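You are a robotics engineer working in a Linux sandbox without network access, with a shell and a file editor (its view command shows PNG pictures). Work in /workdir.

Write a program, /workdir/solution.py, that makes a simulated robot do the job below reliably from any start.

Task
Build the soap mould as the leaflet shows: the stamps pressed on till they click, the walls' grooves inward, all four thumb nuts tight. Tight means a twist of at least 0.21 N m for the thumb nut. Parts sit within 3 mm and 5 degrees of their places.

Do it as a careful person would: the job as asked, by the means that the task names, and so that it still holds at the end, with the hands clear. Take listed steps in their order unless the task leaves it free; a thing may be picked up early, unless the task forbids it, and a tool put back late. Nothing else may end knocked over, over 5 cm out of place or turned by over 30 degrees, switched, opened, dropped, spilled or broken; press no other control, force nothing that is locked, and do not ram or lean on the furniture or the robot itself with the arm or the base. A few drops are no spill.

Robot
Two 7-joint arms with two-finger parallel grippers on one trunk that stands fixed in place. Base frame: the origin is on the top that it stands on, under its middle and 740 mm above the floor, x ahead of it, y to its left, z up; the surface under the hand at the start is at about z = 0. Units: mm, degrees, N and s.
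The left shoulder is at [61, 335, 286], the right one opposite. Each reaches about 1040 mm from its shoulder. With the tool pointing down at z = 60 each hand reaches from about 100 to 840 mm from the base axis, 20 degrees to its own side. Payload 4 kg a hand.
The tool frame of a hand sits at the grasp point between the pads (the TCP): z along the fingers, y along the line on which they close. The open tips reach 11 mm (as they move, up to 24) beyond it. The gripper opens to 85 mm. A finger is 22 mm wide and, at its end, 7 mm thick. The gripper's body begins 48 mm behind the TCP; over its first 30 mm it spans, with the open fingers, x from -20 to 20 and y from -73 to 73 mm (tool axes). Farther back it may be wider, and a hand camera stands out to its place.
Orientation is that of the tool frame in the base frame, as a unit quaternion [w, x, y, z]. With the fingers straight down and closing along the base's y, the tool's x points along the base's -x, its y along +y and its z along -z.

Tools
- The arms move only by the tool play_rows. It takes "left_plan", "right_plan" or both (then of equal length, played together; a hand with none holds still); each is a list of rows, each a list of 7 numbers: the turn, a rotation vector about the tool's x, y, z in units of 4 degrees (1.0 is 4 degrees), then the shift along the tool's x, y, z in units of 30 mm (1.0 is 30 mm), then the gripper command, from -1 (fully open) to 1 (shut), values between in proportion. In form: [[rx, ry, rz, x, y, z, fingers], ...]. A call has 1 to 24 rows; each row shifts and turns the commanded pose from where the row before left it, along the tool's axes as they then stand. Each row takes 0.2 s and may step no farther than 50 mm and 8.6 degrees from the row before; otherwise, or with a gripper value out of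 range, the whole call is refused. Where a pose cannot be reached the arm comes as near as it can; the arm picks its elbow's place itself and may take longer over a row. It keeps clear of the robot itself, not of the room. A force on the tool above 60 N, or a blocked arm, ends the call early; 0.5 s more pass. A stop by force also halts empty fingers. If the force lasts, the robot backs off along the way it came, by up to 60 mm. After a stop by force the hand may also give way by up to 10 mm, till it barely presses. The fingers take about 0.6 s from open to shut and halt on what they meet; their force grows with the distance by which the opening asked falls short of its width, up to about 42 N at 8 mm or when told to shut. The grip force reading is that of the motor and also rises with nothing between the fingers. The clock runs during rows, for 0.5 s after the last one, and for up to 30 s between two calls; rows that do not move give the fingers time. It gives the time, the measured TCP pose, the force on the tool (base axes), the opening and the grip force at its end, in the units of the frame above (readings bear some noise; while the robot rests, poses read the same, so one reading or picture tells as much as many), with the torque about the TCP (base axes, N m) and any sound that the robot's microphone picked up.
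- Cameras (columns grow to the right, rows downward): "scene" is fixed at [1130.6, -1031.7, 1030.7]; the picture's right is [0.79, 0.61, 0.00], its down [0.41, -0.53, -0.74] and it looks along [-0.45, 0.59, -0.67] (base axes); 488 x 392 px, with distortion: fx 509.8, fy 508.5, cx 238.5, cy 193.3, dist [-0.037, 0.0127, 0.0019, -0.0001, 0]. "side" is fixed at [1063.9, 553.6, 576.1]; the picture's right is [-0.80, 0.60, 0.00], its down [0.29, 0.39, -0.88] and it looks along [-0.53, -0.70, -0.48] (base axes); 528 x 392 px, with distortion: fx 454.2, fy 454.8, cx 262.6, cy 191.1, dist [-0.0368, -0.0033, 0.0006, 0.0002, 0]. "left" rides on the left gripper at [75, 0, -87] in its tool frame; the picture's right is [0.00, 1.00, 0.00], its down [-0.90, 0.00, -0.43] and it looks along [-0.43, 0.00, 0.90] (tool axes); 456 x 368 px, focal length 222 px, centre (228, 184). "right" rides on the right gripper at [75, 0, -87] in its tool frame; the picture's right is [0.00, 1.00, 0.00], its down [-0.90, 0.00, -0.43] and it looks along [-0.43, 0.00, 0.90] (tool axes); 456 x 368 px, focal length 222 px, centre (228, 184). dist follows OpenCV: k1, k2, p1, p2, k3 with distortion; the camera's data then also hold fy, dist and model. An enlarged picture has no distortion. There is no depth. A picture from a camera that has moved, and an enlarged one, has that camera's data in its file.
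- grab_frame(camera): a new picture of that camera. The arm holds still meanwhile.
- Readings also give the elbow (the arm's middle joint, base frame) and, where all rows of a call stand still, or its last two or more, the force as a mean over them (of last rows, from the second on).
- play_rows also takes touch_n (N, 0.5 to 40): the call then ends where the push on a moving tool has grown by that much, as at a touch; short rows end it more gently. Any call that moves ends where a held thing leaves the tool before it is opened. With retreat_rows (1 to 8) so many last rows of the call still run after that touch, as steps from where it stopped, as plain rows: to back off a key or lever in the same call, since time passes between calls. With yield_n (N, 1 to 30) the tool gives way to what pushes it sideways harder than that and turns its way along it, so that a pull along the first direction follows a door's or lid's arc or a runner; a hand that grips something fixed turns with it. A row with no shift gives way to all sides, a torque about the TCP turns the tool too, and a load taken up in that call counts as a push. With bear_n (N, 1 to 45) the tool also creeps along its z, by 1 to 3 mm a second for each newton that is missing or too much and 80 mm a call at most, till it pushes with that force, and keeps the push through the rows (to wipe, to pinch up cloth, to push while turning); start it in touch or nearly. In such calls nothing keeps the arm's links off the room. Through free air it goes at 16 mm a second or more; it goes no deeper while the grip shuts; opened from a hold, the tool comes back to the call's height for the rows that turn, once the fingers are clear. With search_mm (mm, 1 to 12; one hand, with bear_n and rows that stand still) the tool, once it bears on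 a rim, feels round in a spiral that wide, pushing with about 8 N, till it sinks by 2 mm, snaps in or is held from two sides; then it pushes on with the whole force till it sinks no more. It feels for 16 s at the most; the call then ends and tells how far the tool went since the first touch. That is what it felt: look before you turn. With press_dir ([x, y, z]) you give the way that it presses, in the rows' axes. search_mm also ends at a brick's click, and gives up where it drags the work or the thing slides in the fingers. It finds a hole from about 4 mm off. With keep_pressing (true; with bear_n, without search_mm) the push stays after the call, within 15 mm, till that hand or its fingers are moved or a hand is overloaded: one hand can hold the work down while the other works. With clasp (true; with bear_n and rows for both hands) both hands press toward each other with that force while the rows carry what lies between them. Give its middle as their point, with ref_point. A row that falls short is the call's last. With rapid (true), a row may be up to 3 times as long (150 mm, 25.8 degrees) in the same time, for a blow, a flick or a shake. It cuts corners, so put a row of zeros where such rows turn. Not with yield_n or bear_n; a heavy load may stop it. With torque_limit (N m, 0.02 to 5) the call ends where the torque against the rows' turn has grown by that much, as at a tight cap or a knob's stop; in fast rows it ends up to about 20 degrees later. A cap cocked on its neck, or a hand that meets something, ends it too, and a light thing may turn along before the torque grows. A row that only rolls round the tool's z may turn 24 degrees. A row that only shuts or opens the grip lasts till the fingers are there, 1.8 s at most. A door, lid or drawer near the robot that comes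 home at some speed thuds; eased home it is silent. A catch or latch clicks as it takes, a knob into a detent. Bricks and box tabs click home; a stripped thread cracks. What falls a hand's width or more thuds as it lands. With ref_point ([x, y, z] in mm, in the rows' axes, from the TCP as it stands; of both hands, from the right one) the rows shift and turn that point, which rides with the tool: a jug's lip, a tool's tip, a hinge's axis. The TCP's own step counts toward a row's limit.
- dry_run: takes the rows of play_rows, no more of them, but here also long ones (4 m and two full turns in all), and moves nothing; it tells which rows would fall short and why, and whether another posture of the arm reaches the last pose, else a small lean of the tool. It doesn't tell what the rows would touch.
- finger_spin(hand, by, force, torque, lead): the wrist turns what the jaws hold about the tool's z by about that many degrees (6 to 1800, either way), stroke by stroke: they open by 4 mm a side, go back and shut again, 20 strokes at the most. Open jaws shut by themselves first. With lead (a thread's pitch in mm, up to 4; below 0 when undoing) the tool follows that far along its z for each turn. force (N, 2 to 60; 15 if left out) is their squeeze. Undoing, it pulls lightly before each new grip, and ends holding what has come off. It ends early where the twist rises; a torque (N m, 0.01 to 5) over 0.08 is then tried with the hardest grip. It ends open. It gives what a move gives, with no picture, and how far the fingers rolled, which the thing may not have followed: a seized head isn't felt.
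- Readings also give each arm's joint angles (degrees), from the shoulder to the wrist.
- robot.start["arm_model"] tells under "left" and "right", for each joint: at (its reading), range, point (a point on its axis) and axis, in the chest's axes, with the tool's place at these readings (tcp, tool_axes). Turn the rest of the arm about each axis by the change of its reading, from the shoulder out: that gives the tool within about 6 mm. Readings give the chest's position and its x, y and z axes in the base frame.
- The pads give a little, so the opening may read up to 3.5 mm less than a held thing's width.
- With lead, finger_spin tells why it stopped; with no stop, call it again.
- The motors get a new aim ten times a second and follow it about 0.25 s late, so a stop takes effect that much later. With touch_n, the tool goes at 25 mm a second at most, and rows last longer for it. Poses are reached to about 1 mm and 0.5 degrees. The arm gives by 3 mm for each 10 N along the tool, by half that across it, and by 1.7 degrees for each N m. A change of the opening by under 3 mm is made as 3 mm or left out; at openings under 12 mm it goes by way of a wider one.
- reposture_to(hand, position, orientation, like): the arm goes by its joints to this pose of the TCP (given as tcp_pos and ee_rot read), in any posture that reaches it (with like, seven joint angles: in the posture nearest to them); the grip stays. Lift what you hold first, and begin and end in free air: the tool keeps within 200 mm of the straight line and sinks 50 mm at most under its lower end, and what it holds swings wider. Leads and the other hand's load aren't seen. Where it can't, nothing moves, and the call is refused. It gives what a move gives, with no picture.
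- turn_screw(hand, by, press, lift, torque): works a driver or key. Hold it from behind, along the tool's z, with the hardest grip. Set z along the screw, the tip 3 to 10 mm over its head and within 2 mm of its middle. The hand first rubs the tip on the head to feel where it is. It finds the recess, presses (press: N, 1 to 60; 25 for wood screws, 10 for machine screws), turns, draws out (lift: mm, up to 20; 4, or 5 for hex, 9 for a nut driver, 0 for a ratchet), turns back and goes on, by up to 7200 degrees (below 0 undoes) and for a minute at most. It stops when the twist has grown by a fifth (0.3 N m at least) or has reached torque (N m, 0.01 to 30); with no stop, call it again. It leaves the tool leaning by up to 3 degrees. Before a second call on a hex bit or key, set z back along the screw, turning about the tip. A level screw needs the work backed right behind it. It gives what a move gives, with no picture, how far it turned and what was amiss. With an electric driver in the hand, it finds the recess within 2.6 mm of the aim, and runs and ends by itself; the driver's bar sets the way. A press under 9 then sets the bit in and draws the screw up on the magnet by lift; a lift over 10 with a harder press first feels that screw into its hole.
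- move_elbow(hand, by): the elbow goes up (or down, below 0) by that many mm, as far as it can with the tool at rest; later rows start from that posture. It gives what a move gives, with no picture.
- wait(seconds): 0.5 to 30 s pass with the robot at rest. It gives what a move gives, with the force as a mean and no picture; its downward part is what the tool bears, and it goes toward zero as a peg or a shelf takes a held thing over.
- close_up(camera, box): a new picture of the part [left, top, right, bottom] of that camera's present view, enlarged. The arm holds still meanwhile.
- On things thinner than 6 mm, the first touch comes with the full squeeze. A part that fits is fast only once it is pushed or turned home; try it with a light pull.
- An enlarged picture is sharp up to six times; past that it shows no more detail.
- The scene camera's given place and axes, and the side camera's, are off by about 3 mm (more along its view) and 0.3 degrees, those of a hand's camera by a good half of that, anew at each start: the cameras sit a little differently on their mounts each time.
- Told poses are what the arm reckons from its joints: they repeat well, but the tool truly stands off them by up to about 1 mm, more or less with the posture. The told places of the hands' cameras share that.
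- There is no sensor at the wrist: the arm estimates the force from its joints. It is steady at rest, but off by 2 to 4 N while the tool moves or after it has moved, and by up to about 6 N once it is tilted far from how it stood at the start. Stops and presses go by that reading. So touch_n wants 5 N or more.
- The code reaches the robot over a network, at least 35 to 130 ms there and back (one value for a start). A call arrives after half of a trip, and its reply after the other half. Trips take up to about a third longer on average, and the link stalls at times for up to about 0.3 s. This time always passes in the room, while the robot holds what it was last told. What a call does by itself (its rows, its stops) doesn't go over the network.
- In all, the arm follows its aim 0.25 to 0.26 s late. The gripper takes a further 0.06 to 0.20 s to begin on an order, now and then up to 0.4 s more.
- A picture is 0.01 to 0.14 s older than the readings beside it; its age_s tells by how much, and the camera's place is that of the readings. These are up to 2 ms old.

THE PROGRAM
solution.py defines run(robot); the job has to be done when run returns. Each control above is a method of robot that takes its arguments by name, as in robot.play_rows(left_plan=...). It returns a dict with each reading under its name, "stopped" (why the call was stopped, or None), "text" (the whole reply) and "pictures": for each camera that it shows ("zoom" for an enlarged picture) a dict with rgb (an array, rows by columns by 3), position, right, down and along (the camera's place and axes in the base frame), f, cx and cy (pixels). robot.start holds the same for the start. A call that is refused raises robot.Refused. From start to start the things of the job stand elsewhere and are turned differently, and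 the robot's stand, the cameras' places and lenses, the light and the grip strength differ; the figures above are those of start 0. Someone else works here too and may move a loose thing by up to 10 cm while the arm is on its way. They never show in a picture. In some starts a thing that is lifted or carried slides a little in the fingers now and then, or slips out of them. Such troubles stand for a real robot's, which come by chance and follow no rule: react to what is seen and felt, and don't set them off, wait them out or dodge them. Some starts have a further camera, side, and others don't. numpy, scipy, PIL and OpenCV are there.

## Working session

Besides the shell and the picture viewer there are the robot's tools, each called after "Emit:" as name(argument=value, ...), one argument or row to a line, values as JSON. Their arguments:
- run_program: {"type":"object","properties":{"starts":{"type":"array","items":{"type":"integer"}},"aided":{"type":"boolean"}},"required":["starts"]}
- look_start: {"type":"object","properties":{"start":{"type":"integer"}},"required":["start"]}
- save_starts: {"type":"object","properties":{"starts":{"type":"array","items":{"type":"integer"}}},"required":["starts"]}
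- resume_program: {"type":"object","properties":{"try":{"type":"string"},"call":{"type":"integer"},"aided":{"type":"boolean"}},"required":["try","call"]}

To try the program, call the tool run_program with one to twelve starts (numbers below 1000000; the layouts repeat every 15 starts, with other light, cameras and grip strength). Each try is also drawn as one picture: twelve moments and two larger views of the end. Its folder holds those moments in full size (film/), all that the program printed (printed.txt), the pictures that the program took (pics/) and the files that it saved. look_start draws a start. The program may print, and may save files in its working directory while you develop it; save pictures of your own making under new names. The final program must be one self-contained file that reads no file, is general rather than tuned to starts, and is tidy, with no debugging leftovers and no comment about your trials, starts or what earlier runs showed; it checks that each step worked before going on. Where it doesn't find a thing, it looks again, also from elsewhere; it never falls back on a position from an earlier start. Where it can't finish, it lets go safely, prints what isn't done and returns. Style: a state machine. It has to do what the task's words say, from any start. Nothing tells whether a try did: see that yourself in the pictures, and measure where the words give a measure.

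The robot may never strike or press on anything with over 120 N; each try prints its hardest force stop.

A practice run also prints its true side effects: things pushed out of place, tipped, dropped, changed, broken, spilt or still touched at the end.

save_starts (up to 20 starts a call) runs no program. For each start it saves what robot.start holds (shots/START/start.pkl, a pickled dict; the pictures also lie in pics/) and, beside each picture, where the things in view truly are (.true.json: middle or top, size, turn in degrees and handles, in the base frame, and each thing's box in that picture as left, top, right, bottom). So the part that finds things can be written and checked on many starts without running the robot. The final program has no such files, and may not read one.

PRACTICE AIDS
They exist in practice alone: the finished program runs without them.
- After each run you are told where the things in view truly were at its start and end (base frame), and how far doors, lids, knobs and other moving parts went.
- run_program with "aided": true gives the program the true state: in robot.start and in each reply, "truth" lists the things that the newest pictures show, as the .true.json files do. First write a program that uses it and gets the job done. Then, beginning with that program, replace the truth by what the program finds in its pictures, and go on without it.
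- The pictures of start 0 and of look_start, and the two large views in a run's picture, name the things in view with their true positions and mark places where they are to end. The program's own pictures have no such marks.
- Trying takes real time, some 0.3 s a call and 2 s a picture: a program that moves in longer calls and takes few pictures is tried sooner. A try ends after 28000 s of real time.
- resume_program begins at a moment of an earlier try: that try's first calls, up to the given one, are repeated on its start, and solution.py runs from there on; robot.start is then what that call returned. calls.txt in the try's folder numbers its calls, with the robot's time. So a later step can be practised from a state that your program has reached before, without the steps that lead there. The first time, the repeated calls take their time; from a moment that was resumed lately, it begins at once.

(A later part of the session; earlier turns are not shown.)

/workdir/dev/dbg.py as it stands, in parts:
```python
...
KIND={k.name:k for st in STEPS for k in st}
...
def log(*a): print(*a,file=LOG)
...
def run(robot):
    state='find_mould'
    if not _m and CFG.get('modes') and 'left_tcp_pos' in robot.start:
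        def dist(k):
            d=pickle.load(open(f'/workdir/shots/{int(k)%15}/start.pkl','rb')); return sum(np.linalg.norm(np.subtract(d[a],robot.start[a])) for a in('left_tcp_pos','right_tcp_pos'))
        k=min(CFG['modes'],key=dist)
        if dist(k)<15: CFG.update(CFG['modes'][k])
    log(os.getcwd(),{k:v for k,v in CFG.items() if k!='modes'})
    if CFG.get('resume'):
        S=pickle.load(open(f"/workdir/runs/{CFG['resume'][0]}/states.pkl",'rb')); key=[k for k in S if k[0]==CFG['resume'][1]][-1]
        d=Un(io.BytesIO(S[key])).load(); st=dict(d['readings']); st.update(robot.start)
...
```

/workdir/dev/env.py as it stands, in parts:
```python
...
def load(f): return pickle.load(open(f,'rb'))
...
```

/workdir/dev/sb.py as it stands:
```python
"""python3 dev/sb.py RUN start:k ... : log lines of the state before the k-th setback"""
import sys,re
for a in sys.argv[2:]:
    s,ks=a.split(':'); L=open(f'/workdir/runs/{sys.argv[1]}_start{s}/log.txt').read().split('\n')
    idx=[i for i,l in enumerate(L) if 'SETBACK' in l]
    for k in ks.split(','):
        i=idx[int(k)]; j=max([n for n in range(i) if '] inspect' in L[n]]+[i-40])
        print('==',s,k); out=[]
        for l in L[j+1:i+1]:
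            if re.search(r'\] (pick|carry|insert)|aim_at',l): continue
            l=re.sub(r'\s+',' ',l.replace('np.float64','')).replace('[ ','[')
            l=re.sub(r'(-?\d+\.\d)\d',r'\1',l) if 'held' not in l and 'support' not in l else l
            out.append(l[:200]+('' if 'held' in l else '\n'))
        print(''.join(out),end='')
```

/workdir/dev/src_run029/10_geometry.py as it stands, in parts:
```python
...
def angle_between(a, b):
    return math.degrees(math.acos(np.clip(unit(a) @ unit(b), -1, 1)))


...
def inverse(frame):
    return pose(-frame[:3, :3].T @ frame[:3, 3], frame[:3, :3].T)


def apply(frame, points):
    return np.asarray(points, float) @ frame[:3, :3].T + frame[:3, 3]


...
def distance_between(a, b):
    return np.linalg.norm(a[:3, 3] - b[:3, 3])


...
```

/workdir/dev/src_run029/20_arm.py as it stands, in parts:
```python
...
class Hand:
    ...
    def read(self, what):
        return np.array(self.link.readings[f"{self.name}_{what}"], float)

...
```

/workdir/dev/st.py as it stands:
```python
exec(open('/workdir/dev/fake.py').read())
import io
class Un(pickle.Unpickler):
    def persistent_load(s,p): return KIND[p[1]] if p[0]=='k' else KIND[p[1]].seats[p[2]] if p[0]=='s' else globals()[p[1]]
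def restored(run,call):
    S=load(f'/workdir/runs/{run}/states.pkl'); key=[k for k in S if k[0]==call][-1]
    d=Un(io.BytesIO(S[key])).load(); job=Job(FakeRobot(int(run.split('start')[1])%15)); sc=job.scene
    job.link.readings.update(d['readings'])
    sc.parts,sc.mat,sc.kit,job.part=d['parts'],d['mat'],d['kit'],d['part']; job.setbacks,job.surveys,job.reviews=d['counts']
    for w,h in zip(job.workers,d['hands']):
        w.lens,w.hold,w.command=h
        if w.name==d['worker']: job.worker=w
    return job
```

Emit:
run_program(
  starts=[108,109,110,111,112,113,114,115,116,117,118,119],
)

```text
start 108: the program ran to its end; ended at 2762 s after 1178 calls; force stops 0; side effects: soap nut2 on the floor; picture: runs/029_start108/film.png
truly, at the start (base frame, mm): soap mould base middle [483.0, -17.0, 60.0], turned 96.0 degrees; long mould wall middle [475.0, -425.0, 34.0], turned -20.0 degrees; short mould wall middle [509.0, -248.0, 37.0], turned -174.0 degrees; long mould wall middle [423.0, -293.0, 37.0], turned -171.0 degrees; short mould wall middle [503.0, -192.0, 37.0], turned -174.0 degrees; long divider middle [467.0, 152.0, 35.0], turned -174.0 degrees; cross divider middle [463.0, 192.0, 35.0], turned -174.0 degrees; clamp bar middle [454.0, 281.0, 30.0], turned -174.0 degrees; cross divider middle [459.0, 232.0, 35.0], turned -174.0 degrees; clamp bar middle [447.0, 345.0, 30.0], turned -174.0 degrees; lavender soap stamp middle [724.0, -334.0, 20.0], turned 9.0 degrees; mint soap stamp middle [612.0, 96.0, 20.0], turned 29.0 degrees; honey soap stamp middle [674.0, 48.0, 20.0], turned 83.0 degrees; honey soap stamp middle [661.0, -51.0, 20.0], turned -93.0 degrees; mint soap stamp middle [645.0, -156.0, 20.0], turned 16.0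 degrees; lavender soap stamp middle [605.0, -302.0, 20.0], turned 119.0 degrees
truly, at the end (base frame, mm): soap mould base middle [486.0, -17.0, 60.0], turned 96.0 degrees; long mould wall middle [572.0, -7.0, 54.0], turned 96.0 degrees; short mould wall middle [496.0, -104.0, 55.0], turned 6.0 degrees; long mould wall middle [401.0, -26.0, 55.0], turned -84.0 degrees; short mould wall middle [477.0, 71.0, 55.0], turned -174.0 degrees; long divider middle [487.0, -16.0, 53.0], turned 96.0 degrees; cross divider middle [490.0, -44.0, 53.0], turned 6.0 degrees; clamp bar middle [474.0, 91.0, 83.0], turned -174.0 degrees; cross divider middle [485.0, 11.0, 53.0], turned 6.0 degrees; clamp bar middle [498.0, -123.0, 83.0], turned -174.0 degrees; lavender soap stamp middle [531.0, -68.0, 38.0], turned 66.0 degrees; mint soap stamp middle [447.0, -21.0, 38.0], turned -10.0 degrees; honey soap stamp middle [453.0, -76.0, 38.0], turned 96.0 degrees; honey soap stamp middle [519.0, 43.0, 38.0], turned 6.0 degrees; mint soap stamp middle [525.0, -12.0, 38.0], turned 161.0 degrees; lavender soap stamp middle [441.0, 35.0, 38.0], turned 64.0 degrees
Setback 556 the clamp bar left the fingers
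Setback 820 the thumb nut left the fingers
Setback 857 no thumb nut is in sight
Setback 902 the thumb nut is not where it was
Setback 947 the thumb nut is not where it was
Setback 991 the thumb nut is not where it was
Setback 1037 the thumb nut is not where it was
Setback 1083 the thumb nut is not where it was
Setback 1127 the thumb nut is not where it was
Setback 1172 the thumb nut is not where it was
Not done: 1 of 4, thumb nut.
home 18 setbacks 10 real 6562

start 109: the program ran to its end; ended at 2204 s after 860 calls; force stops 0; side effects: none; picture: runs/029_start109/film.png
truly, at the start (base frame, mm): soap mould base middle [481.0, -49.0, 60.0], turned 104.0 degrees; long mould wall middle [615.0, -402.0, 37.0], turned 12.0 degrees; short mould wall middle [537.0, -274.0, 37.0], turned -166.0 degrees; long mould wall middle [567.0, -332.0, 37.0], turned -166.0 degrees; short mould wall middle [524.0, -219.0, 37.0], turned -166.0 degrees; long divider middle [443.0, 117.0, 35.0], turned -166.0 degrees; cross divider middle [433.0, 156.0, 35.0], turned -166.0 degrees; clamp bar middle [412.0, 243.0, 30.0], turned -166.0 degrees; cross divider middle [424.0, 195.0, 35.0], turned -166.0 degrees; clamp bar middle [397.0, 306.0, 30.0], turned -166.0 degrees; lavender soap stamp middle [676.0, -163.0, 20.0], turned -76.0 degrees; mint soap stamp middle [742.0, -170.0, 15.0], turned 104.0 degrees; honey soap stamp middle [645.0, -94.0, 20.0], turned -82.0 degrees; honey soap stamp middle [656.0, 8.0, 20.0], turned 100.0 degrees; mint soap stamp middle [699.0, -203.0, 20.0], turned -161.0 degrees; lavender soap stamp middle [720.0, -263.0, 20.0], turned 104.0 degrees
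truly, at the end (base frame, mm): soap mould base middle [482.0, -48.0, 60.0], turned 103.0 degrees; long mould wall middle [565.0, -27.0, 54.0], turned 103.0 degrees; short mould wall middle [501.0, -133.0, 55.0], turned 14.0 degrees; long mould wall middle [397.0, -67.0, 54.0], turned -77.0 degrees; short mould wall middle [460.0, 39.0, 55.0], turned -167.0 degrees; long divider middle [481.0, -48.0, 53.0], turned 104.0 degrees; cross divider middle [488.0, -74.0, 53.0], turned -167.0 degrees; clamp bar middle [505.0, -152.0, 83.0], turned 13.0 degrees; cross divider middle [474.0, -20.0, 53.0], turned 13.0 degrees; clamp bar middle [456.0, 58.0, 83.0], turned 13.0 degrees; lavender soap stamp middle [532.0, -93.0, 38.0], turned -2.0 degrees; mint soap stamp middle [519.0, -39.0, 38.0], turned -166.0 degrees; honey soap stamp middle [456.0, -111.0, 38.0], turned 178.0 degrees; honey soap stamp middle [507.0, 16.0, 38.0], turned 114.0 degrees; mint soap stamp middle [444.0, -57.0, 38.0], turned -168.0 degrees; lavender soap stamp middle [431.0, -2.0, 38.0], turned -162.0 degrees
The mould is built.
home 19 setbacks 0 real 5792

start 110: the program ran to its end; ended at 2356 s after 941 calls; force stops 0; side effects: none; picture: runs/029_start110/film.png
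truly, at the start (base frame, mm): soap mould base middle [469.0, 17.0, 60.0], turned 85.0 degrees; long mould wall middle [377.0, -363.0, 37.0], turned 8.0 degrees; short mould wall middle [398.0, -233.0, 37.0], turned 177.0 degrees; long mould wall middle [458.0, -279.0, 37.0], turned 175.0 degrees; short mould wall middle [454.0, -159.0, 37.0], turned 175.0 degrees; long divider middle [487.0, 186.0, 35.0], turned 175.0 degrees; cross divider middle [491.0, 226.0, 35.0], turned 175.0 degrees; clamp bar middle [500.0, 315.0, 30.0], turned 175.0 degrees; cross divider middle [495.0, 265.0, 35.0], turned 175.0 degrees; clamp bar middle [506.0, 379.0, 30.0], turned 175.0 degrees; lavender soap stamp middle [629.0, -402.0, 13.0], turned -61.0 degrees; mint soap stamp middle [625.0, -171.0, 20.0], turned -173.0 degrees; honey soap stamp middle [700.0, 79.0, 15.0], turned -128.0 degrees; honey soap stamp middle [719.0, 220.0, 13.0], turned -46.0 degrees; mint soap stamp middle [681.0, -282.0, 6.0], turned -20.0 degrees; lavender soap stamp middle [681.0, -138.0, 14.0], turned -132.0 degrees
truly, at the end (base frame, mm): soap mould base middle [470.0, 17.0, 60.0], turned 84.0 degrees; long mould wall middle [556.0, 9.0, 54.0], turned 84.0 degrees; short mould wall middle [479.0, 105.0, 55.0], turned 174.0 degrees; long mould wall middle [384.0, 27.0, 54.0], turned -96.0 degrees; short mould wall middle [461.0, -71.0, 55.0], turned -6.0 degrees; long divider middle [470.0, 17.0, 53.0], turned 84.0 degrees; cross divider middle [467.0, -11.0, 53.0], turned 174.0 degrees; clamp bar middle [459.0, -90.0, 83.0], turned 174.0 degrees; cross divider middle [473.0, 46.0, 53.0], turned 175.0 degrees; clamp bar middle [481.0, 125.0, 83.0], turned 174.0 degrees; lavender soap stamp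 middle [437.0, 77.0, 38.0], turned 173.0 degrees; mint soap stamp middle [509.0, 14.0, 38.0], turned 107.0 degrees; honey soap stamp middle [515.0, 69.0, 38.0], turned -6.0 degrees; honey soap stamp middle [426.0, -34.0, 38.0], turned -147.0 degrees; mint soap stamp middle [431.0, 21.0, 38.0], turned 70.0 degrees; lavender soap stamp middle [504.0, -42.0, 38.0], turned -126.0 degrees
Setback 76 the lavender stamp is not where it was
The mould is built.
home 19 setbacks 1 real 5882

start 111: the program ran to its end; ended at 2479 s after 1024 calls; force stops 0; side effects: none; picture: runs/029_start111/film.png
truly, at the start (base frame, mm): soap mould base middle [483.0, -39.0, 60.0], turned 105.0 degrees; long mould wall middle [570.0, -400.0, 37.0], turned -171.0 degrees; short mould wall middle [544.0, -263.0, 37.0], turned -165.0 degrees; long mould wall middle [575.0, -320.0, 37.0], turned -165.0 degrees; short mould wall middle [530.0, -208.0, 37.0], turned -165.0 degrees; long divider middle [442.0, 126.0, 35.0], turned -165.0 degrees; cross divider middle [431.0, 165.0, 35.0], turned -165.0 degrees; clamp bar middle [408.0, 252.0, 30.0], turned -165.0 degrees; cross divider middle [421.0, 204.0, 35.0], turned -165.0 degrees; clamp bar middle [392.0, 314.0, 30.0], turned -165.0 degrees; lavender soap stamp middle [772.0, -358.0, 20.0], turned -9.0 degrees; mint soap stamp middle [722.0, -170.0, 20.0], turned -17.0 degrees; honey soap stamp middle [721.0, -60.0, 15.0], turned 94.0 degrees; honey soap stamp middle [641.0, 251.0, 14.0], turned 172.0 degrees; mint soap stamp middle [658.0, -146.0, 20.0], turned 132.0 degrees; lavender soap stamp middle [773.0, -229.0, 6.0], turned -173.0 degrees
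truly, at the end (base frame, mm): soap mould base middle [484.0, -39.0, 60.0], turned 105.0 degrees; long mould wall middle [567.0, -17.0, 54.0], turned 105.0 degrees; short mould wall middle [506.0, -125.0, 55.0], turned 15.0 degrees; long mould wall middle [400.0, -61.0, 54.0], turned -76.0 degrees; short mould wall middle [461.0, 46.0, 55.0], turned -165.0 degrees; long divider middle [484.0, -39.0, 53.0], turned -76.0 degrees; cross divider middle [477.0, -12.0, 53.0], turned -165.0 degrees; clamp bar middle [511.0, -144.0, 83.0], turned 14.0 degrees; cross divider middle [491.0, -66.0, 53.0], turned -165.0 degrees; clamp bar middle [456.0, 65.0, 83.0], turned 15.0 degrees; lavender soap stamp middle [432.0, 5.0, 38.0], turned 0.0 degrees; mint soap stamp middle [522.0, -29.0, 38.0], turned -105.0 degrees; honey soap stamp middle [460.0, -103.0, 38.0], turned -17.0 degrees; honey soap stamp middle [508.0, 25.0, 38.0], turned 59.0 degrees; mint soap stamp middle [446.0, -49.0, 38.0], turned 68.0 degrees; lavender soap stamp middle [536.0, -84.0, 38.0], turned -158.0 degrees
Setback 435 the short wall left the fingers
Setback 799 the thumb nut left the fingers
The mould is built.
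home 19 setbacks 2 real 6314

start 112: the program ran to its end; ended at 2115 s after 845 calls; force stops 0; side effects: none; picture: runs/029_start112/film.png
truly, at the start (base frame, mm): soap mould base middle [448.0, -34.0, 60.0], turned 78.0 degrees; long mould wall middle [393.0, -436.0, 35.0], turned -157.0 degrees; short mould wall middle [402.0, -262.0, 37.0], turned 168.0 degrees; long mould wall middle [404.0, -327.0, 37.0], turned 168.0 degrees; short mould wall middle [414.0, -207.0, 37.0], turned 168.0 degrees; long divider middle [484.0, 132.0, 35.0], turned 168.0 degrees; cross divider middle [492.0, 171.0, 35.0], turned 168.0 degrees; clamp bar middle [510.0, 259.0, 30.0], turned 168.0 degrees; cross divider middle [500.0, 210.0, 35.0], turned 168.0 degrees; clamp bar middle [523.0, 322.0, 30.0], turned 168.0 degrees; lavender soap stamp middle [601.0, -396.0, 15.0], turned -163.0 degrees; mint soap stamp middle [599.0, -185.0, 20.0], turned -43.0 degrees; honey soap stamp middle [602.0, 113.0, 20.0], turned -19.0 degrees; honey soap stamp middle [617.0, -130.0, 20.0], turned -110.0 degrees; mint soap stamp middle [649.0, -215.0, 6.0], turned -103.0 degrees; lavender soap stamp middle [676.0, -39.0, 14.0], turned 43.0 degrees
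truly, at the end (base frame, mm): soap mould base middle [448.0, -33.0, 60.0], turned 78.0 degrees; long mould wall middle [363.0, -15.0, 54.0], turned -102.0 degrees; short mould wall middle [430.0, -120.0, 55.0], turned -12.0 degrees; long mould wall middle [532.0, -51.0, 54.0], turned 78.0 degrees; short mould wall middle [466.0, 54.0, 55.0], turned 168.0 degrees; long divider middle [449.0, -33.0, 53.0], turned 78.0 degrees; cross divider middle [443.0, -60.0, 53.0], turned -12.0 degrees; clamp bar middle [470.0, 73.0, 83.0], turned 168.0 degrees; cross divider middle [454.0, -5.0, 53.0], turned 168.0 degrees; clamp bar middle [426.0, -139.0, 83.0], turned 168.0 degrees; lavender soap stamp middle [422.0, 29.0, 38.0], turned -37.0 degrees; mint soap stamp middle [410.0, -25.0, 38.0], turned -38.0 degrees; honey soap stamp middle [498.0, 13.0, 38.0], turned 58.0 degrees; honey soap stamp middle [399.0, -80.0, 38.0], turned -111.0 degrees; mint soap stamp middle [487.0, -41.0, 38.0], turned -48.0 degrees; lavender soap stamp middle [475.0, -96.0, 38.0], turned 18.0 degrees
The mould is built.
home 19 setbacks 0 real 5647

start 113: the program ran to its end; ended at 2313 s after 949 calls; force stops 0; side effects: none; picture: runs/029_start113/film.png
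truly, at the start (base frame, mm): soap mould base middle [369.0, -7.0, 60.0], turned 135.0 degrees; long mould wall middle [674.0, -291.0, 20.0], turned 65.0 degrees; short mould wall middle [533.0, -171.0, 37.0], turned -135.0 degrees; long mould wall middle [589.0, -205.0, 37.0], turned -135.0 degrees; short mould wall middle [543.0, -111.0, 37.0], turned -135.0 degrees; long divider middle [250.0, 115.0, 35.0], turned -135.0 degrees; cross divider middle [222.0, 143.0, 35.0], turned -135.0 degrees; clamp bar middle [159.0, 207.0, 30.0], turned -135.0 degrees; cross divider middle [194.0, 172.0, 35.0], turned -135.0 degrees; clamp bar middle [114.0, 253.0, 30.0], turned -135.0 degrees; lavender soap stamp middle [730.0, -113.0, 20.0], turned 135.0 degrees; mint soap stamp middle [627.0, 9.0, 20.0], turned -89.0 degrees; honey soap stamp middle [630.0, -86.0, 20.0], turned 53.0 degrees; honey soap stamp middle [282.0, 245.0, 20.0], turned 171.0 degrees; mint soap stamp middle [591.0, 71.0, 20.0], turned -80.0 degrees; lavender soap stamp middle [743.0, -59.0, 13.0], turned -172.0 degrees
truly, at the end (base frame, mm): soap mould base middle [369.0, -6.0, 60.0], turned 135.0 degrees; long mould wall middle [432.0, 55.0, 54.0], turned 135.0 degrees; short mould wall middle [432.0, -68.0, 55.0], turned 44.0 degrees; long mould wall middle [308.0, -66.0, 54.0], turned -45.0 degrees; short mould wall middle [308.0, 57.0, 55.0], turned -135.0 degrees; long divider middle [370.0, -4.0, 53.0], turned 134.0 degrees; cross divider middle [351.0, 16.0, 53.0], turned -135.0 degrees; clamp bar middle [445.0, -82.0, 83.0], turned 45.0 degrees; cross divider middle [389.0, -25.0, 53.0], turned -135.0 degrees; clamp bar middle [294.0, 72.0, 83.0], turned 44.0 degrees; lavender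 soap stamp middle [436.0, -18.0, 38.0], turned 139.0 degrees; mint soap stamp middle [342.0, -33.0, 38.0], turned -172.0 degrees; honey soap stamp middle [381.0, -73.0, 38.0], turned 148.0 degrees; honey soap stamp middle [358.0, 62.0, 38.0], turned 33.0 degrees; mint soap stamp middle [397.0, 22.0, 38.0], turned -51.0 degrees; lavender soap stamp middle [302.0, 7.0, 38.0], turned -62.0 degrees
The mould is built.
home 19 setbacks 0 real 5991

start 114: the program ran to its end; ended at 2673 s after 1068 calls; force stops 0; side effects: none; picture: runs/029_start114/film.png
truly, at the start (base frame, mm): soap mould base middle [413.0, -35.0, 60.0], turned 140.0 degrees; long mould wall middle [700.0, -250.0, 37.0], turned -130.0 degrees; short mould wall middle [594.0, -181.0, 37.0], turned -130.0 degrees; long mould wall middle [609.0, -269.0, 37.0], turned 41.0 degrees; short mould wall middle [807.0, -223.0, 6.0], turned -130.0 degrees; long divider middle [284.0, 75.0, 35.0], turned -130.0 degrees; cross divider middle [253.0, 100.0, 35.0], turned -130.0 degrees; clamp bar middle [183.0, 157.0, 30.0], turned -130.0 degrees; cross divider middle [222.0, 125.0, 35.0], turned -130.0 degrees; clamp bar middle [134.0, 198.0, 30.0], turned -130.0 degrees; lavender soap stamp middle [817.0, -77.0, 14.0], turned 176.0 degrees; mint soap stamp middle [599.0, 50.0, 20.0], turned -122.0 degrees; honey soap stamp middle [563.0, 171.0, 6.0], turned -164.0 degrees; honey soap stamp middle [394.0, 272.0, 15.0], turned -42.0 degrees; mint soap stamp middle [667.0, -91.0, 20.0], turned 123.0 degrees; lavender soap stamp middle [708.0, -22.0, 20.0], turned -125.0 degrees
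truly, at the end (base frame, mm): soap mould base middle [415.0, -37.0, 60.0], turned 141.0 degrees; long mould wall middle [362.0, -105.0, 54.0], turned -39.0 degrees; short mould wall middle [346.0, 18.0, 55.0], turned -129.0 degrees; long mould wall middle [469.0, 31.0, 54.0], turned 142.0 degrees; short mould wall middle [484.0, -93.0, 55.0], turned 52.0 degrees; long divider middle [415.0, -37.0, 53.0], turned -38.0 degrees; cross divider middle [392.0, -20.0, 53.0], turned -129.0 degrees; clamp bar middle [499.0, -104.0, 83.0], turned -129.0 degrees; cross divider middle [437.0, -54.0, 53.0], turned -129.0 degrees; clamp bar middle [331.0, 30.0, 83.0], turned 52.0 degrees; lavender soap stamp middle [347.0, -33.0, 38.0], turned 37.0 degrees; mint soap stamp middle [391.0, -68.0, 38.0], turned -46.0 degrees; honey soap stamp middle [396.0, 28.0, 38.0], turned 44.0 degrees; honey soap stamp middle [434.0, -103.0, 38.0], turned -147.0 degrees; mint soap stamp middle [439.0, -7.0, 38.0], turned -98.0 degrees; lavender soap stamp middle [483.0, -42.0, 38.0], turned 23.0 degrees
Setback 70 the lavender stamp is not where it was
Setback 123 the lavender stamp left the fingers
Setback 861 the thumb nut left the fingers
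The mould is built.
home 19 setbacks 3 real 6632

start 115: the program ran to its end; ended at 2262 s after 929 calls; force stops 0; side effects: none; picture: runs/029_start115/film.png
truly, at the start (base frame, mm): soap mould base middle [432.0, -39.0, 60.0], turned 76.0 degrees; long mould wall middle [331.0, -469.0, 11.0], turned 160.0 degrees; short mould wall middle [379.0, -264.0, 37.0], turned 166.0 degrees; long mould wall middle [378.0, -330.0, 37.0], turned 166.0 degrees; short mould wall middle [392.0, -210.0, 37.0], turned 166.0 degrees; long divider middle [475.0, 126.0, 35.0], turned 166.0 degrees; cross divider middle [485.0, 165.0, 35.0], turned 166.0 degrees; clamp bar middle [506.0, 252.0, 30.0], turned 166.0 degrees; cross divider middle [494.0, 204.0, 35.0], turned 166.0 degrees; clamp bar middle [521.0, 314.0, 30.0], turned 166.0 degrees; lavender soap stamp middle [621.0, -225.0, 14.0], turned 91.0 degrees; mint soap stamp middle [603.0, -288.0, 14.0], turned -93.0 degrees; honey soap stamp middle [541.0, -285.0, 20.0], turned 38.0 degrees; honey soap stamp middle [625.0, -73.0, 20.0], turned 33.0 degrees; mint soap stamp middle [586.0, -351.0, 15.0], turned 42.0 degrees; lavender soap stamp middle [582.0, -158.0, 20.0], turned 34.0 degrees
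truly, at the end (base frame, mm): soap mould base middle [433.0, -37.0, 60.0], turned 76.0 degrees; long mould wall middle [517.0, -58.0, 54.0], turned 76.0 degrees; short mould wall middle [454.0, 48.0, 55.0], turned 166.0 degrees; long mould wall middle [349.0, -17.0, 54.0], turned -104.0 degrees; short mould wall middle [412.0, -123.0, 55.0], turned -14.0 degrees; long divider middle [434.0, -37.0, 53.0], turned 76.0 degrees; cross divider middle [426.0, -65.0, 53.0], turned 166.0 degrees; clamp bar middle [459.0, 67.0, 83.0], turned 166.0 degrees; cross divider middle [441.0, -10.0, 53.0], turned 166.0 degrees; clamp bar middle [408.0, -142.0, 83.0], turned 166.0 degrees; lavender soap stamp middle [409.0, 26.0, 38.0], turned -146.0 degrees; mint soap stamp middle [395.0, -28.0, 38.0], turned 47.0 degrees; honey soap stamp middle [485.0, 8.0, 38.0], turned -60.0 degrees; honey soap stamp middle [382.0, -82.0, 38.0], turned 33.0 degrees; mint soap stamp middle [471.0, -47.0, 38.0], turned 166.0 degrees; lavender soap stamp middle [458.0, -101.0, 38.0], turned 60.0 degrees
Setback 730 the fingers missed the thumb nut
The mould is built.
home 19 setbacks 1 real 5717

start 116: the program ran to its end; ended at 2231 s after 903 calls; force stops 0; side effects: none; picture: runs/029_start116/film.png
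truly, at the start (base frame, mm): soap mould base middle [456.0, -16.0, 60.0], turned 105.0 degrees; long mould wall middle [493.0, -401.0, 37.0], turned 21.0 degrees; short mould wall middle [517.0, -240.0, 37.0], turned -165.0 degrees; long mould wall middle [547.0, -298.0, 37.0], turned -165.0 degrees; short mould wall middle [503.0, -186.0, 37.0], turned -165.0 degrees; long divider middle [415.0, 149.0, 35.0], turned -165.0 degrees; cross divider middle [405.0, 187.0, 35.0], turned -165.0 degrees; clamp bar middle [382.0, 274.0, 30.0], turned -165.0 degrees; cross divider middle [394.0, 226.0, 35.0], turned -165.0 degrees; clamp bar middle [365.0, 336.0, 30.0], turned -165.0 degrees; lavender soap stamp middle [771.0, -348.0, 14.0], turned 130.0 degrees; mint soap stamp middle [723.0, -289.0, 20.0], turned 33.0 degrees; honey soap stamp middle [675.0, 95.0, 6.0], turned -116.0 degrees; honey soap stamp middle [681.0, 41.0, 6.0], turned -92.0 degrees; mint soap stamp middle [671.0, -38.0, 20.0], turned -124.0 degrees; lavender soap stamp middle [623.0, -79.0, 20.0], turned 141.0 degrees
truly, at the end (base frame, mm): soap mould base middle [457.0, -16.0, 60.0], turned 105.0 degrees; long mould wall middle [541.0, 6.0, 54.0], turned 105.0 degrees; short mould wall middle [480.0, -101.0, 55.0], turned 15.0 degrees; long mould wall middle [374.0, -38.0, 54.0], turned -75.0 degrees; short mould wall middle [435.0, 69.0, 55.0], turned -165.0 degrees; long divider middle [458.0, -16.0, 53.0], turned 105.0 degrees; cross divider middle [466.0, -43.0, 53.0], turned 15.0 degrees; clamp bar middle [431.0, 89.0, 83.0], turned 15.0 degrees; cross divider middle [451.0, 11.0, 53.0], turned 14.0 degrees; clamp bar middle [485.0, -121.0, 83.0], turned -166.0 degrees; lavender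 soap stamp middle [509.0, -60.0, 38.0], turned 90.0 degrees; mint soap stamp middle [495.0, -6.0, 38.0], turned 123.0 degrees; honey soap stamp middle [434.0, -80.0, 38.0], turned -26.0 degrees; honey soap stamp middle [481.0, 48.0, 38.0], turned -166.0 degrees; mint soap stamp middle [420.0, -26.0, 38.0], turned 14.0 degrees; lavender soap stamp middle [405.0, 28.0, 38.0], turned 169.0 degrees
The mould is built.
home 19 setbacks 0 real 5720

start 117: the program ran to its end; ended at 2710 s after 1139 calls; force stops 1, the hardest at 60 N; side effects: none; picture: runs/029_start117/film.png
truly, at the start (base frame, mm): soap mould base middle [469.0, -34.0, 60.0], turned 89.0 degrees; long mould wall middle [477.0, -392.0, 37.0], turned 179.0 degrees; short mould wall middle [693.0, -244.0, 23.0], turned -87.0 degrees; long mould wall middle [468.0, -343.0, 37.0], turned -2.0 degrees; short mould wall middle [466.0, -210.0, 37.0], turned 179.0 degrees; long divider middle [475.0, 136.0, 35.0], turned 179.0 degrees; cross divider middle [476.0, 176.0, 35.0], turned 179.0 degrees; clamp bar middle [478.0, 266.0, 30.0], turned 179.0 degrees; cross divider middle [477.0, 216.0, 35.0], turned 179.0 degrees; clamp bar middle [480.0, 330.0, 30.0], turned 179.0 degrees; lavender soap stamp middle [501.0, -434.0, 14.0], turned -111.0 degrees; mint soap stamp middle [532.0, -270.0, 20.0], turned 154.0 degrees; honey soap stamp middle [694.0, -105.0, 14.0], turned 48.0 degrees; honey soap stamp middle [701.0, 142.0, 13.0], turned 101.0 degrees; mint soap stamp middle [640.0, 26.0, 20.0], turned 108.0 degrees; lavender soap stamp middle [657.0, -391.0, 20.0], turned 74.0 degrees
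truly, at the end (base frame, mm): soap mould base middle [470.0, -35.0, 60.0], turned 89.0 degrees; long mould wall middle [383.0, -33.0, 54.0], turned -92.0 degrees; short mould wall middle [472.0, 53.0, 55.0], turned 179.0 degrees; long mould wall middle [556.0, -38.0, 54.0], turned 89.0 degrees; short mould wall middle [468.0, -123.0, 55.0], turned -1.0 degrees; long divider middle [470.0, -35.0, 53.0], turned -91.0 degrees; cross divider middle [469.0, -64.0, 53.0], turned -2.0 degrees; clamp bar middle [467.0, -143.0, 83.0], turned 178.0 degrees; cross divider middle [470.0, -7.0, 53.0], turned -2.0 degrees; clamp bar middle [473.0, 72.0, 83.0], turned 179.0 degrees; lavender soap stamp middle [507.0, -92.0, 38.0], turned -121.0 degrees; mint soap stamp middle [509.0, -36.0, 38.0], turned 153.0 degrees; honey soap stamp middle [510.0, 20.0, 38.0], turned 162.0 degrees; honey soap stamp middle [429.0, -90.0, 38.0], turned -1.0 degrees; mint soap stamp middle [431.0, -34.0, 38.0], turned 119.0 degrees; lavender soap stamp middle [432.0, 22.0, 38.0], turned -96.0 degrees
Setback 140 the mint stamp is not where it was
Setback 495 the short wall left the fingers
Setback 540 the short wall left no room for the fingers
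Setback 591 the fingers missed the short wall
The mould is built.
home 19 setbacks 4 real 6877

start 118: the program ran to its end; ended at 2580 s after 1099 calls; force stops 0; side effects: none; picture: runs/029_start118/film.png
truly, at the start (base frame, mm): soap mould base middle [472.0, 55.0, 60.0], turned 84.0 degrees; long mould wall middle [470.0, -389.0, 11.0], turned 173.0 degrees; short mould wall middle [452.0, -176.0, 37.0], turned 174.0 degrees; long mould wall middle [460.0, -241.0, 37.0], turned 174.0 degrees; short mould wall middle [457.0, -121.0, 37.0], turned 174.0 degrees; long divider middle [491.0, 224.0, 35.0], turned 174.0 degrees; cross divider middle [495.0, 263.0, 35.0], turned 174.0 degrees; clamp bar middle [504.0, 353.0, 30.0], turned 174.0 degrees; cross divider middle [499.0, 303.0, 35.0], turned 174.0 degrees; clamp bar middle [510.0, 417.0, 30.0], turned 174.0 degrees; lavender soap stamp middle [680.0, -231.0, 6.0], turned -111.0 degrees; mint soap stamp middle [633.0, -63.0, 20.0], turned -43.0 degrees; honey soap stamp middle [667.0, -337.0, 6.0], turned 110.0 degrees; honey soap stamp middle [744.0, 228.0, 6.0], turned -109.0 degrees; mint soap stamp middle [572.0, -210.0, 20.0], turned 68.0 degrees; lavender soap stamp middle [608.0, -151.0, 20.0], turned -101.0 degrees
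truly, at the end (base frame, mm): soap mould base middle [473.0, 57.0, 60.0], turned 84.0 degrees; long mould wall middle [558.0, 49.0, 54.0], turned 84.0 degrees; short mould wall middle [481.0, 145.0, 55.0], turned 174.0 degrees; long mould wall middle [386.0, 66.0, 54.0], turned -96.0 degrees; short mould wall middle [464.0, -30.0, 55.0], turned -6.0 degrees; long divider middle [472.0, 58.0, 53.0], turned 84.0 degrees; cross divider middle [469.0, 30.0, 53.0], turned 174.0 degrees; clamp bar middle [483.0, 165.0, 83.0], turned 174.0 degrees; cross divider middle [475.0, 85.0, 53.0], turned 174.0 degrees; clamp bar middle [461.0, -50.0, 83.0], turned 174.0 degrees; lavender soap stamp middle [506.0, -3.0, 38.0], turned -41.0 degrees; mint soap stamp middle [434.0, 61.0, 38.0], turned -74.0 degrees; honey soap stamp middle [517.0, 109.0, 38.0], turned 165.0 degrees; honey soap stamp middle [428.0, 5.0, 38.0], turned 82.0 degrees; mint soap stamp middle [511.0, 53.0, 38.0], turned 26.0 degrees; lavender soap stamp middle [440.0, 117.0, 38.0], turned 9.0 degrees
Setback 502 the long wall keeps slipping
The mould is built.
home 19 setbacks 1 real 6700

start 119: the program ran to its end; ended at 2214 s after 909 calls; force stops 0; side effects: none; picture: runs/029_start119/film.png
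truly, at the start (base frame, mm): soap mould base middle [407.0, -69.0, 60.0], turned 83.0 degrees; long mould wall middle [360.0, -453.0, 37.0], turned 176.0 degrees; short mould wall middle [380.0, -299.0, 37.0], turned 173.0 degrees; long mould wall middle [387.0, -364.0, 37.0], turned 173.0 degrees; short mould wall middle [387.0, -244.0, 37.0], turned 173.0 degrees; long divider middle [431.0, 99.0, 35.0], turned 173.0 degrees; cross divider middle [436.0, 139.0, 35.0], turned 173.0 degrees; clamp bar middle [447.0, 228.0, 30.0], turned 173.0 degrees; cross divider middle [441.0, 179.0, 35.0], turned 173.0 degrees; clamp bar middle [455.0, 292.0, 30.0], turned 173.0 degrees; lavender soap stamp middle [400.0, -411.0, 20.0], turned -4.0 degrees; mint soap stamp middle [611.0, -309.0, 6.0], turned -124.0 degrees; honey soap stamp middle [611.0, -179.0, 20.0], turned 51.0 degrees; honey soap stamp middle [605.0, -60.0, 20.0], turned 34.0 degrees; mint soap stamp middle [587.0, -428.0, 15.0], turned -164.0 degrees; lavender soap stamp middle [505.0, -307.0, 20.0], turned 55.0 degrees
truly, at the end (base frame, mm): soap mould base middle [408.0, -68.0, 60.0], turned 83.0 degrees; long mould wall middle [323.0, -56.0, 54.0], turned -97.0 degrees; short mould wall middle [420.0, 20.0, 55.0], turned 173.0 degrees; long mould wall middle [495.0, -78.0, 54.0], turned 83.0 degrees; short mould wall middle [397.0, -155.0, 55.0], turned -8.0 degrees; long divider middle [408.0, -67.0, 53.0], turned 83.0 degrees; cross divider middle [405.0, -95.0, 53.0], turned -8.0 degrees; clamp bar middle [395.0, -175.0, 83.0], turned 173.0 degrees; cross divider middle [411.0, -39.0, 53.0], turned 173.0 degrees; clamp bar middle [422.0, 39.0, 83.0], turned 172.0 degrees; lavender soap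 stamp middle [440.0, -128.0, 38.0], turned 143.0 degrees; mint soap stamp middle [370.0, -63.0, 38.0], turned -50.0 degrees; honey soap stamp middle [454.0, -17.0, 38.0], turned 45.0 degrees; honey soap stamp middle [362.0, -119.0, 38.0], turned -94.0 degrees; mint soap stamp middle [447.0, -73.0, 38.0], turned -68.0 degrees; lavender soap stamp middle [377.0, -8.0, 38.0], turned 104.0 degrees
Setback 72 the fingers missed the lavender stamp
The mould is built.
home 19 setbacks 1 real 5874
```

```bash
cd /workdir
for k in 108:2 111:2 114:3; do echo "== $k"; python3 dev/sb.py 029 $k | cut -c1-200 | tail -16; done
```

```text
== 108:2
== 108 2
 inspect d[248, 249, 250] thumb nut 0.8 [226.6 369.9 12.4] tilt 37 yaw -13.0
 pick ('left', 'grasp [4.7 0. 21.5] from 30 w28 c12', 'open', (44.0), 'lean', 10)
 held d252 0.85 0.4  820 play_rows heard: thud, thud|stopped in row 6 (left hand): the held thing left the tool; the commanded pose is now the measured one  SETBACK the thumb nut left the fingers
[820 t1920 r4990 c175] recover thumb nut left
 821 play_rows heard: thud 
[826 t1931 r5003 c175] survey thumb nut left
 find_kit_again d[253, 254] support 0.70/0 [-0.6 0.2 0.6] tilt 0 yaw -0.1
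 found 0 of 1 
 found 0 of 1 
 SETBACK no thumb nut is in sight
== 111:2
== 114:3Traceback (most recent call last):
  File "/workdir/dev/sb.py", line 7, in <module>
    i=idx[int(k)]; j=max([n for n in range(i) if '] inspect' in L[n]]+[i-40])
      ~~~^^^^^^^^
IndexError: list index out of range
Traceback (most recent call last):
  File "/workdir/dev/sb.py", line 7, in <module>
    i=idx[int(k)]; j=max([n for n in range(i) if '] inspect' in L[n]]+[i-40])
      ~~~^^^^^^^^
IndexError: list index out of range
```

```bash
cd /workdir && grep -n "SETBACK" runs/029_start117/log.txt; awk '/short wall left the fingers/{f=NR} {a[NR]=$0} END{for(i=f-22;i<f+50;i++) print a[i]}' runs/029_start117/log.txt | cut -c1-210
```

```text
49:  SETBACK the mint stamp is not where it was
225:  SETBACK the short wall left the fingers
237:  SETBACK the short wall left no room for the fingers
250:  SETBACK the fingers missed the short wall
[457 t830 r2265 c291] carry short wall right
      held d130 0.86 1.1 [0.  0.8 0.2] 
[458 t830 r2267 c291] insert short wall right
      held d131 0.77 0.7  
    look_at_mould d[132] support 0.74/0 [-0.3 -0.3 -0.1] tilt 0 yaw 0.0
    fitted [ 0.08 -0.54  0.06] [[0.6, 0.1, -0.2], [-0.5, -0.4, -0.0]]
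      held d133 0.80 1.0  
      held d134 0.83 1.2 [0.1 1.1 0. ] 
    enter True 0.0 [-5.44 -5.6 ] [ 0.23  0.19 -5.52  0.01  0.06  0.04] [-0.3  0.7  1.1]
    lower True [-0.41  0.39  0.88 -0.11  0.05  0.09] [ 0.4 -0.4  4.3]
[473 t855 r2328 c293] confirm short wall right
    kit d[135, 136] support 0.77/0 [-0.2  0.6 -0.2] tilt 0 yaw -0.0
    confirm d[137, 138] support 0.84/0 [  0.3 -88.4  54.4] tilt 0 yaw 0.1
[480 t861 r2341 c294] inspect short wall right
    inspect d[139, 140, 141, 142] short wall 0.56 [ 231.9 -205.    22.6] tilt 172 yaw 94.5
[487 t870 r2360 c295] pick short wall right
    pick ('right', 'grasp [ 4.   0.  27.5] from 0 w12 c0', 'open', np.float64(28.0), 'lean', 8)
    aim_at d[143] support 0.74/129 [ 231.7 -204.7   22.4] tilt 8 yaw -85.4
[493 t880 r2377 c295] carry short wall right
      held d144 0.74 1.0 [ 0.9 -0.6 -0.1] 
[494 t880 r2378 c296] insert short wall right
      495 play_rows heard: thud|stopped in row 9 (right hand): the held thing left the tool; the commanded pose is now the measured one 
  SETBACK the short wall left the fingers
[495 t883 r2386 c296] recover short wall right
[501 t895 r2403 c296] survey short wall right
    find_kit_again d[145, 146] support 0.70/0 [ 0.2 -0.6  0.1] tilt 0 yaw -0.0
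    search_seats d[147, 148] support 0.09/0 [-0.2 89.6 59.6] tilt 1 yaw -178.8
    found 6 of 6 clamp b [  1. 301.  29.] 1; short w [ 236. -167.    9.] 87; cross d [  1. 251.  34.] 0; clamp b [  2. 365.  29.] 179; cross d [  2. 210.  34.] 2; long di [  2. 171.  32.] 2
    found 4 of 4 thumb n [154.   8.  22.] 2; thumb n [229.  -6.  11.] 35; thumb n [230. 133.  11.] 38; thumb n [240. 358.  14.] 88
[532 t939 r2512 c330] inspect short wall left
    inspect d[150, 151, 152, 153] short wall 0.57 [ 235.1 -165.6    6.1] tilt 92 yaw -90.2
[540 t981 r2558 c331] pick short wall right
    pick None
[540 t981 r2559 c331] push short wall right
  SETBACK the short wall left no room for the fingers
[540 t981 r2559 c331] recover short wall right
[547 t995 r2574 c331] survey short wall right
    find_kit_again d[154, 155] support 0.71/0 [-0.1  0.1  0.2] tilt 0 yaw 0.1
    search_seats d[156, 157] support 0.10/0 [ 2.4 90.1 54.1] tilt 2 yaw 179.8
    found 6 of 6 cross d [  1. 250.  35.] 0; clamp b [  1. 301.  29.] 177; clamp b [  1. 364.  29.] 0; short w [ 236. -167.    9.] 87; cross d [  1. 210.  35.] 1; long di [  2. 170.  34.] 1
    found 4 of 4 thumb n [153.   7.  23.] 4; thumb n [229.  -5.   9.] 25; thumb n [229. 133.  12.] 39; thumb n [241. 358.  14.] 90
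[578 t1039 r2673 c369] inspect short wall left
    inspect d[159, 160, 161, 162] short wall 0.52 [ 234.7 -166.1    8.4] tilt 98 yaw -90.3
[586 t1081 r2739 c370] pick short wall right
    pick ('right', 'grasp [-64.  -24.5   0. ] from 90 w45 c46', 'open', np.float64(61.0), 'lean', 8)
    aim_at d[163] support 0.61/99 [ 234.6 -166.3    9.7] tilt 82 yaw 89.7
      591 play_rows stops so far: 1, the hardest at 60 N|stopped in row 1 (right hand): the force on the tool passed its limit at 60 N (the readings are from after the stop); the commanded pose is now the measu
  SETBACK the fingers missed the short wall
[591 t1092 r2754 c371] recover short wall right
      592 play_rows stops so far: 1, the hardest at 60 N 
      594 play_rows stops so far: 1, the hardest at 60 N 
      595 play_rows stops so far: 1, the hardest at 60 N 
      597 play_rows stops so far: 1, the hardest at 60 N 
[597 t1103 r2772 c371] survey short wall right
      598 play_rows stops so far: 1, the hardest at 60 N 
      599 play_rows stops so far: 1, the hardest at 60 N 
      601 play_rows stops so far: 1, the hardest at 60 N 
      603 play_rows stops so far: 1, the hardest at 60 N 
      605 play_rows stops so far: 1, the hardest at 60 N 
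      607 play_rows stops so far: 1, the hardest at 60 N 
      609 play_rows stops so far: 1, the hardest at 60 N 
      611 play_rows stops so far: 1, the hardest at 60 N 
      613 play_rows stops so far: 1, the hardest at 60 N 
      615 play_rows stops so far: 1, the hardest at 60 N 
      616 play_rows stops so far: 1, the hardest at 60 N 
      617 play_rows stops so far: 1, the hardest at 60 N 
      619 play_rows stops so far: 1, the hardest at 60 N 
      621 play_rows stops so far: 1, the hardest at 60 N 
      623 play_rows stops so far: 1, the hardest at 60 N 
      625 play_rows stops so far: 1, the hardest at 60 N 
      627 play_rows stops so far: 1, the hardest at 60 N 
    find_kit_again d[164, 165] support 0.72/0 [-0.   0.1 -0. ] tilt 0 yaw -0.1
```

```bash
cd /workdir && cat > dev/drops.py <<'EOF'
exec(open('/workdir/dev/st.py').read())
import re
for f in sorted(glob.glob('/workdir/runs/02[2-9]_start*/log.txt')+glob.glob('/workdir/runs/03*_start*/log.txt')):
    L=open(f).read().split('\n')
    for i,l in enumerate(L):
        m=re.search(r'SETBACK the (.*) left the fingers',l)
        if not m or not KIND[m.group(1)].is_round: continue
        try: S=load(f.replace('log.txt','states.pkl'))
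        except Exception as e: continue
        c=int(re.match(r'\[(\d+)',L[i+1]).group(1)); keys=list(S); j=[n for n,k in enumerate(keys) if k==(c,'recover')][0]
        try: d=Un(io.BytesIO(S[keys[j]])).load()
        except Exception as e: print(f,e); continue
        K=inverse(d['mat']); tcp=apply(K,np.array(d['readings'][d['worker']+'_tcp_pos']))
        nx=[k for k in keys[j:] if k[1]=='choose']; new=[]
        if nx:
            e=Un(io.BytesIO(S[nx[0]])).load()
            new=[(apply(K,p.place[:3,3]).round(),round(angle_between(p.place[:3,2],Z))) for p in e['parts'] if p.kind.is_round and p.seat is None and all(distance_between(p.place,q.place)>12 for q in d['parts'] if q is not d['part'])]
        row=re.search(r'row (\d+)',L[i-1])
        print(f[14:27],m.group(1),keys[j-1][1],'row',row and row.group(1),'from',apply(K,d['part'].place[:3,3]).round(),'tcp',tcp.round(),'->',new)
EOF
timeout 500 python3 -u dev/drops.py; cat src/20_arm.py | sed -n 95,197p; grep -n "def glide" -A16 src/10_geometry.py
```

```text
022_start41/l thumb nut insert row 4 from [128. 212.  24.] tcp [112. 152. 146.] -> [(array([118., 253.,  19.]), 2)]
023_start49/l lavender stamp insert row 12 from [ 182. -265.   20.] tcp [ 23. -32. 229.] -> [(array([184.,  14.,  21.]), 5), (array([ 13., -22.,  39.]), 2)]
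023_start51/l thumb nut hand_over row 16 from [192. 406.  14.] tcp [152. 270. 170.] -> []
024_start66/l thumb nut pick row 2 from [191. 405.  15.] tcp [193. 409.  63.] -> [(array([199., 404.,  15.]), 91)]
026_start86/l lavender stamp insert row 13 from [ 222. -401.   15.] tcp [ 72. -58. 200.] -> [(array([117., 135.,  30.]), 88)]
026_start90/l lavender stamp insert row 7 from [ 133. -402.   15.] tcp [  98. -263.  162.] -> [(array([ 108., -312.,   21.]), 1)]
026_start91/l thumb nut pick row 2 from [228.  55.  12.] tcp [232.  56.  62.] -> [(array([229.,  49.,  12.]), 33)]
026_start92/l thumb nut pick row 2 from [125. 190.  23.] tcp [125. 189.  72.] -> [(array([124., 189.,  22.]), 0)]
026_start92/l thumb nut insert row 5 from [125. 190.  23.] tcp [119. 181. 146.] -> [(array([ 92., 166.,  18.]), 1)]
026_start95/l thumb nut hand_over row 12 from [169. 425.   5.] tcp [144. 197. 151.] -> [(array([154., 204.,  19.]), 3)]
027_start104/ lavender stamp insert row 12 from [ 127. -224.   21.] tcp [-23.  36. 227.] -> [(array([-39.,  56.,  40.]), 6)]
027_start104/ lavender stamp pick row 2 from [-38.  56.  40.] tcp [-38.  55.  90.] -> [(array([-39.,  56.,  41.]), 4)]
027_start107/ mint stamp insert row 21 from [ 207. -309.   20.] tcp [ 23.   1. 227.] -> [(array([28.,  2., 42.]), 15)]
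027_start98/l mint stamp insert row None from [155. -70.  20.] tcp [39. -2. 69.] -> [(array([40., -0., 38.]), 177)]
027_start99/l lavender stamp insert row 1 from [ 198. -219.   20.] tcp [ 42. -56.  71.] -> [(array([ 39., -57.,  41.]), 13)]
029_start108/ thumb nut insert row 6 from [229. 371.  13.] tcp [202. 335. 144.] -> []
029_start111/ thumb nut insert row 3 from [160.  85.  25.] tcp [160.  85. 132.] -> [(array([161.,  84.,  25.]), 2)]
029_start114/ lavender stamp insert row 16 from [ 140. -137.   20.] tcp [ 51. -59. 206.] -> [(array([ 64., -71.,  39.]), 2)]
029_start114/ thumb nut insert row 7 from [135.  90.  24.] tcp [ 48.  17. 207.] -> [(array([116.,  49.,  28.]), 53)]
        return list(way[1:])


def glide(start, goal, yaw_change=None, step=45.0, turn_step=8.0):
    """Poses along a straight way from start to goal, the turn split into yaw and lean."""
    yaw, lean = yaw_and_lean(start[:3, :3])
    goal_yaw, goal_lean = yaw_and_lean(goal[:3, :3])
    if yaw_change is None:
        yaw_change = wrap(goal_yaw - yaw)
    way = goal[:3, 3] - start[:3, 3]
    bend = np.linalg.norm(goal_lean - lean)
    angle = math.hypot(yaw_change, bend) + 0.5 * bend * math.radians(np.linalg.norm(lean + goal_lean) / 2)
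    count = max(1, math.ceil(np.linalg.norm(way) / step), math.ceil(angle / turn_step))
    return [pose(start[:3, 3] + t * way, tool_rotation(yaw + t * yaw_change, lean + t * (goal_lean - lean)))
            for t in np.arange(1, count + 1) / count]


class Link:
    """The robot, with its newest readings and the sounds that it has heard."""

    def __init__(self, robot):
        self.robot = robot
        self.readings = dict(robot.start)
        self.heard = ""

    def call(self, control, **arguments):
        try:
            reply = getattr(self.robot, control)(**arguments)
        except self.robot.Refused as refusal:
            raise Setback(f"{control} was refused: {refusal}") from refusal
        self.readings.update(reply)
        self.heard += "".join(line for line in reply["text"].splitlines() if line.startswith("heard"))
        return reply


class Hand:
    """One arm with its gripper and camera."""

    def __init__(self, link, name):
        self.link, self.name = link, name
        self.arm = Arm(name, link.readings)
        self.command = -1.0
        self.lens = Lens(link.robot.start["pictures"][name], self.tool)

    def read(self, what):
        return np.array(self.link.readings[f"{self.name}_{what}"], float)

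    @property
    def tool(self):
        w, x, y, z = self.read("ee_rot")
        return pose(self.read("tcp_pos"), Rotation.from_quat([x, y, z, w]).as_matrix())

    @property
    def opening(self):
        return float(self.read("opening"))

    @property
    def swivel(self):
        return self.arm.swivel_of(self.tool, self.read("elbow"))

    def play(self, poses, rest=0, **options):
        """Goes through the poses, counted from where the tool stands, and gives the last reply."""
        rows, before = [], self.tool
        for after in poses:
            step = step_between(before, after)
            rows.append([*(step[3:] / 4).tolist(), *(step[:3] / 30).tolist(), self.command])
            before = after
        rows += [[0.0] * 6 + [self.command]] * rest
        for first in range(0, len(rows), 24):
            reply = self.link.call("play_rows", **{f"{self.name}_plan": rows[first:first + 24]}, **options)
            if reply["stopped"]:
                break
        return reply

    def yaw_change(self, start, goal):
        """The turn about the upright from start to goal, the way round for which the wrist has room."""
        change = wrap(yaw_and_lean(goal[:3, :3])[0] - yaw_and_lean(start[:3, :3])[0])
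        way = np.array([self.tool, start, *glide(start, goal, change)])
        rolls = np.unwrap(self.arm.solve(way, np.linspace(self.swivel, SWIVELS[0], len(way)))[0][:, 6], period=360)
        end = self.read("joint angles")[6] + rolls[-1] - rolls[0]
        return change + (abs(end) > 185) * self.arm.side * math.copysign(360, end)

    def miss(self, goal):
        """How far the tool is from the goal, in mm and in degrees."""
        step = step_between(self.tool, goal)
        return np.linalg.norm(step[:3]), np.linalg.norm(step[3:])

    def open_to(self, width):
        self.command = float(np.interp(width, [0, 7.6, 20.9, 42.8, 51.2, 69.0, FULL_OPENING],
                                       [1, 0.8, 0.5, 0, -0.2, -0.6, -1]))
        self.play([], rest=1)

    def picture(self, box):
        reply = self.link.call("close_up", camera=self.name, box=[float(v) for v in box])
        return Picture(reply["pictures"]["zoom"], self.lens, self.tool, self.opening)

    def picture_of(self, points):
        """A picture enlarged on the points."""
        pixels, size = self.lens.pixels(apply(inverse(self.tool), points)), self.lens.size
        middle = (pixels.min(0) + pixels.max(0)).clip(0, 2 * size) / 2
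        half = np.maximum(np.abs(pixels.clip(0, size) - middle).max(0) + 10, size / 12)
        return self.picture([*(middle - half).clip(0, size * 5 / 6), *(middle + half).clip(size / 6, size)])
```

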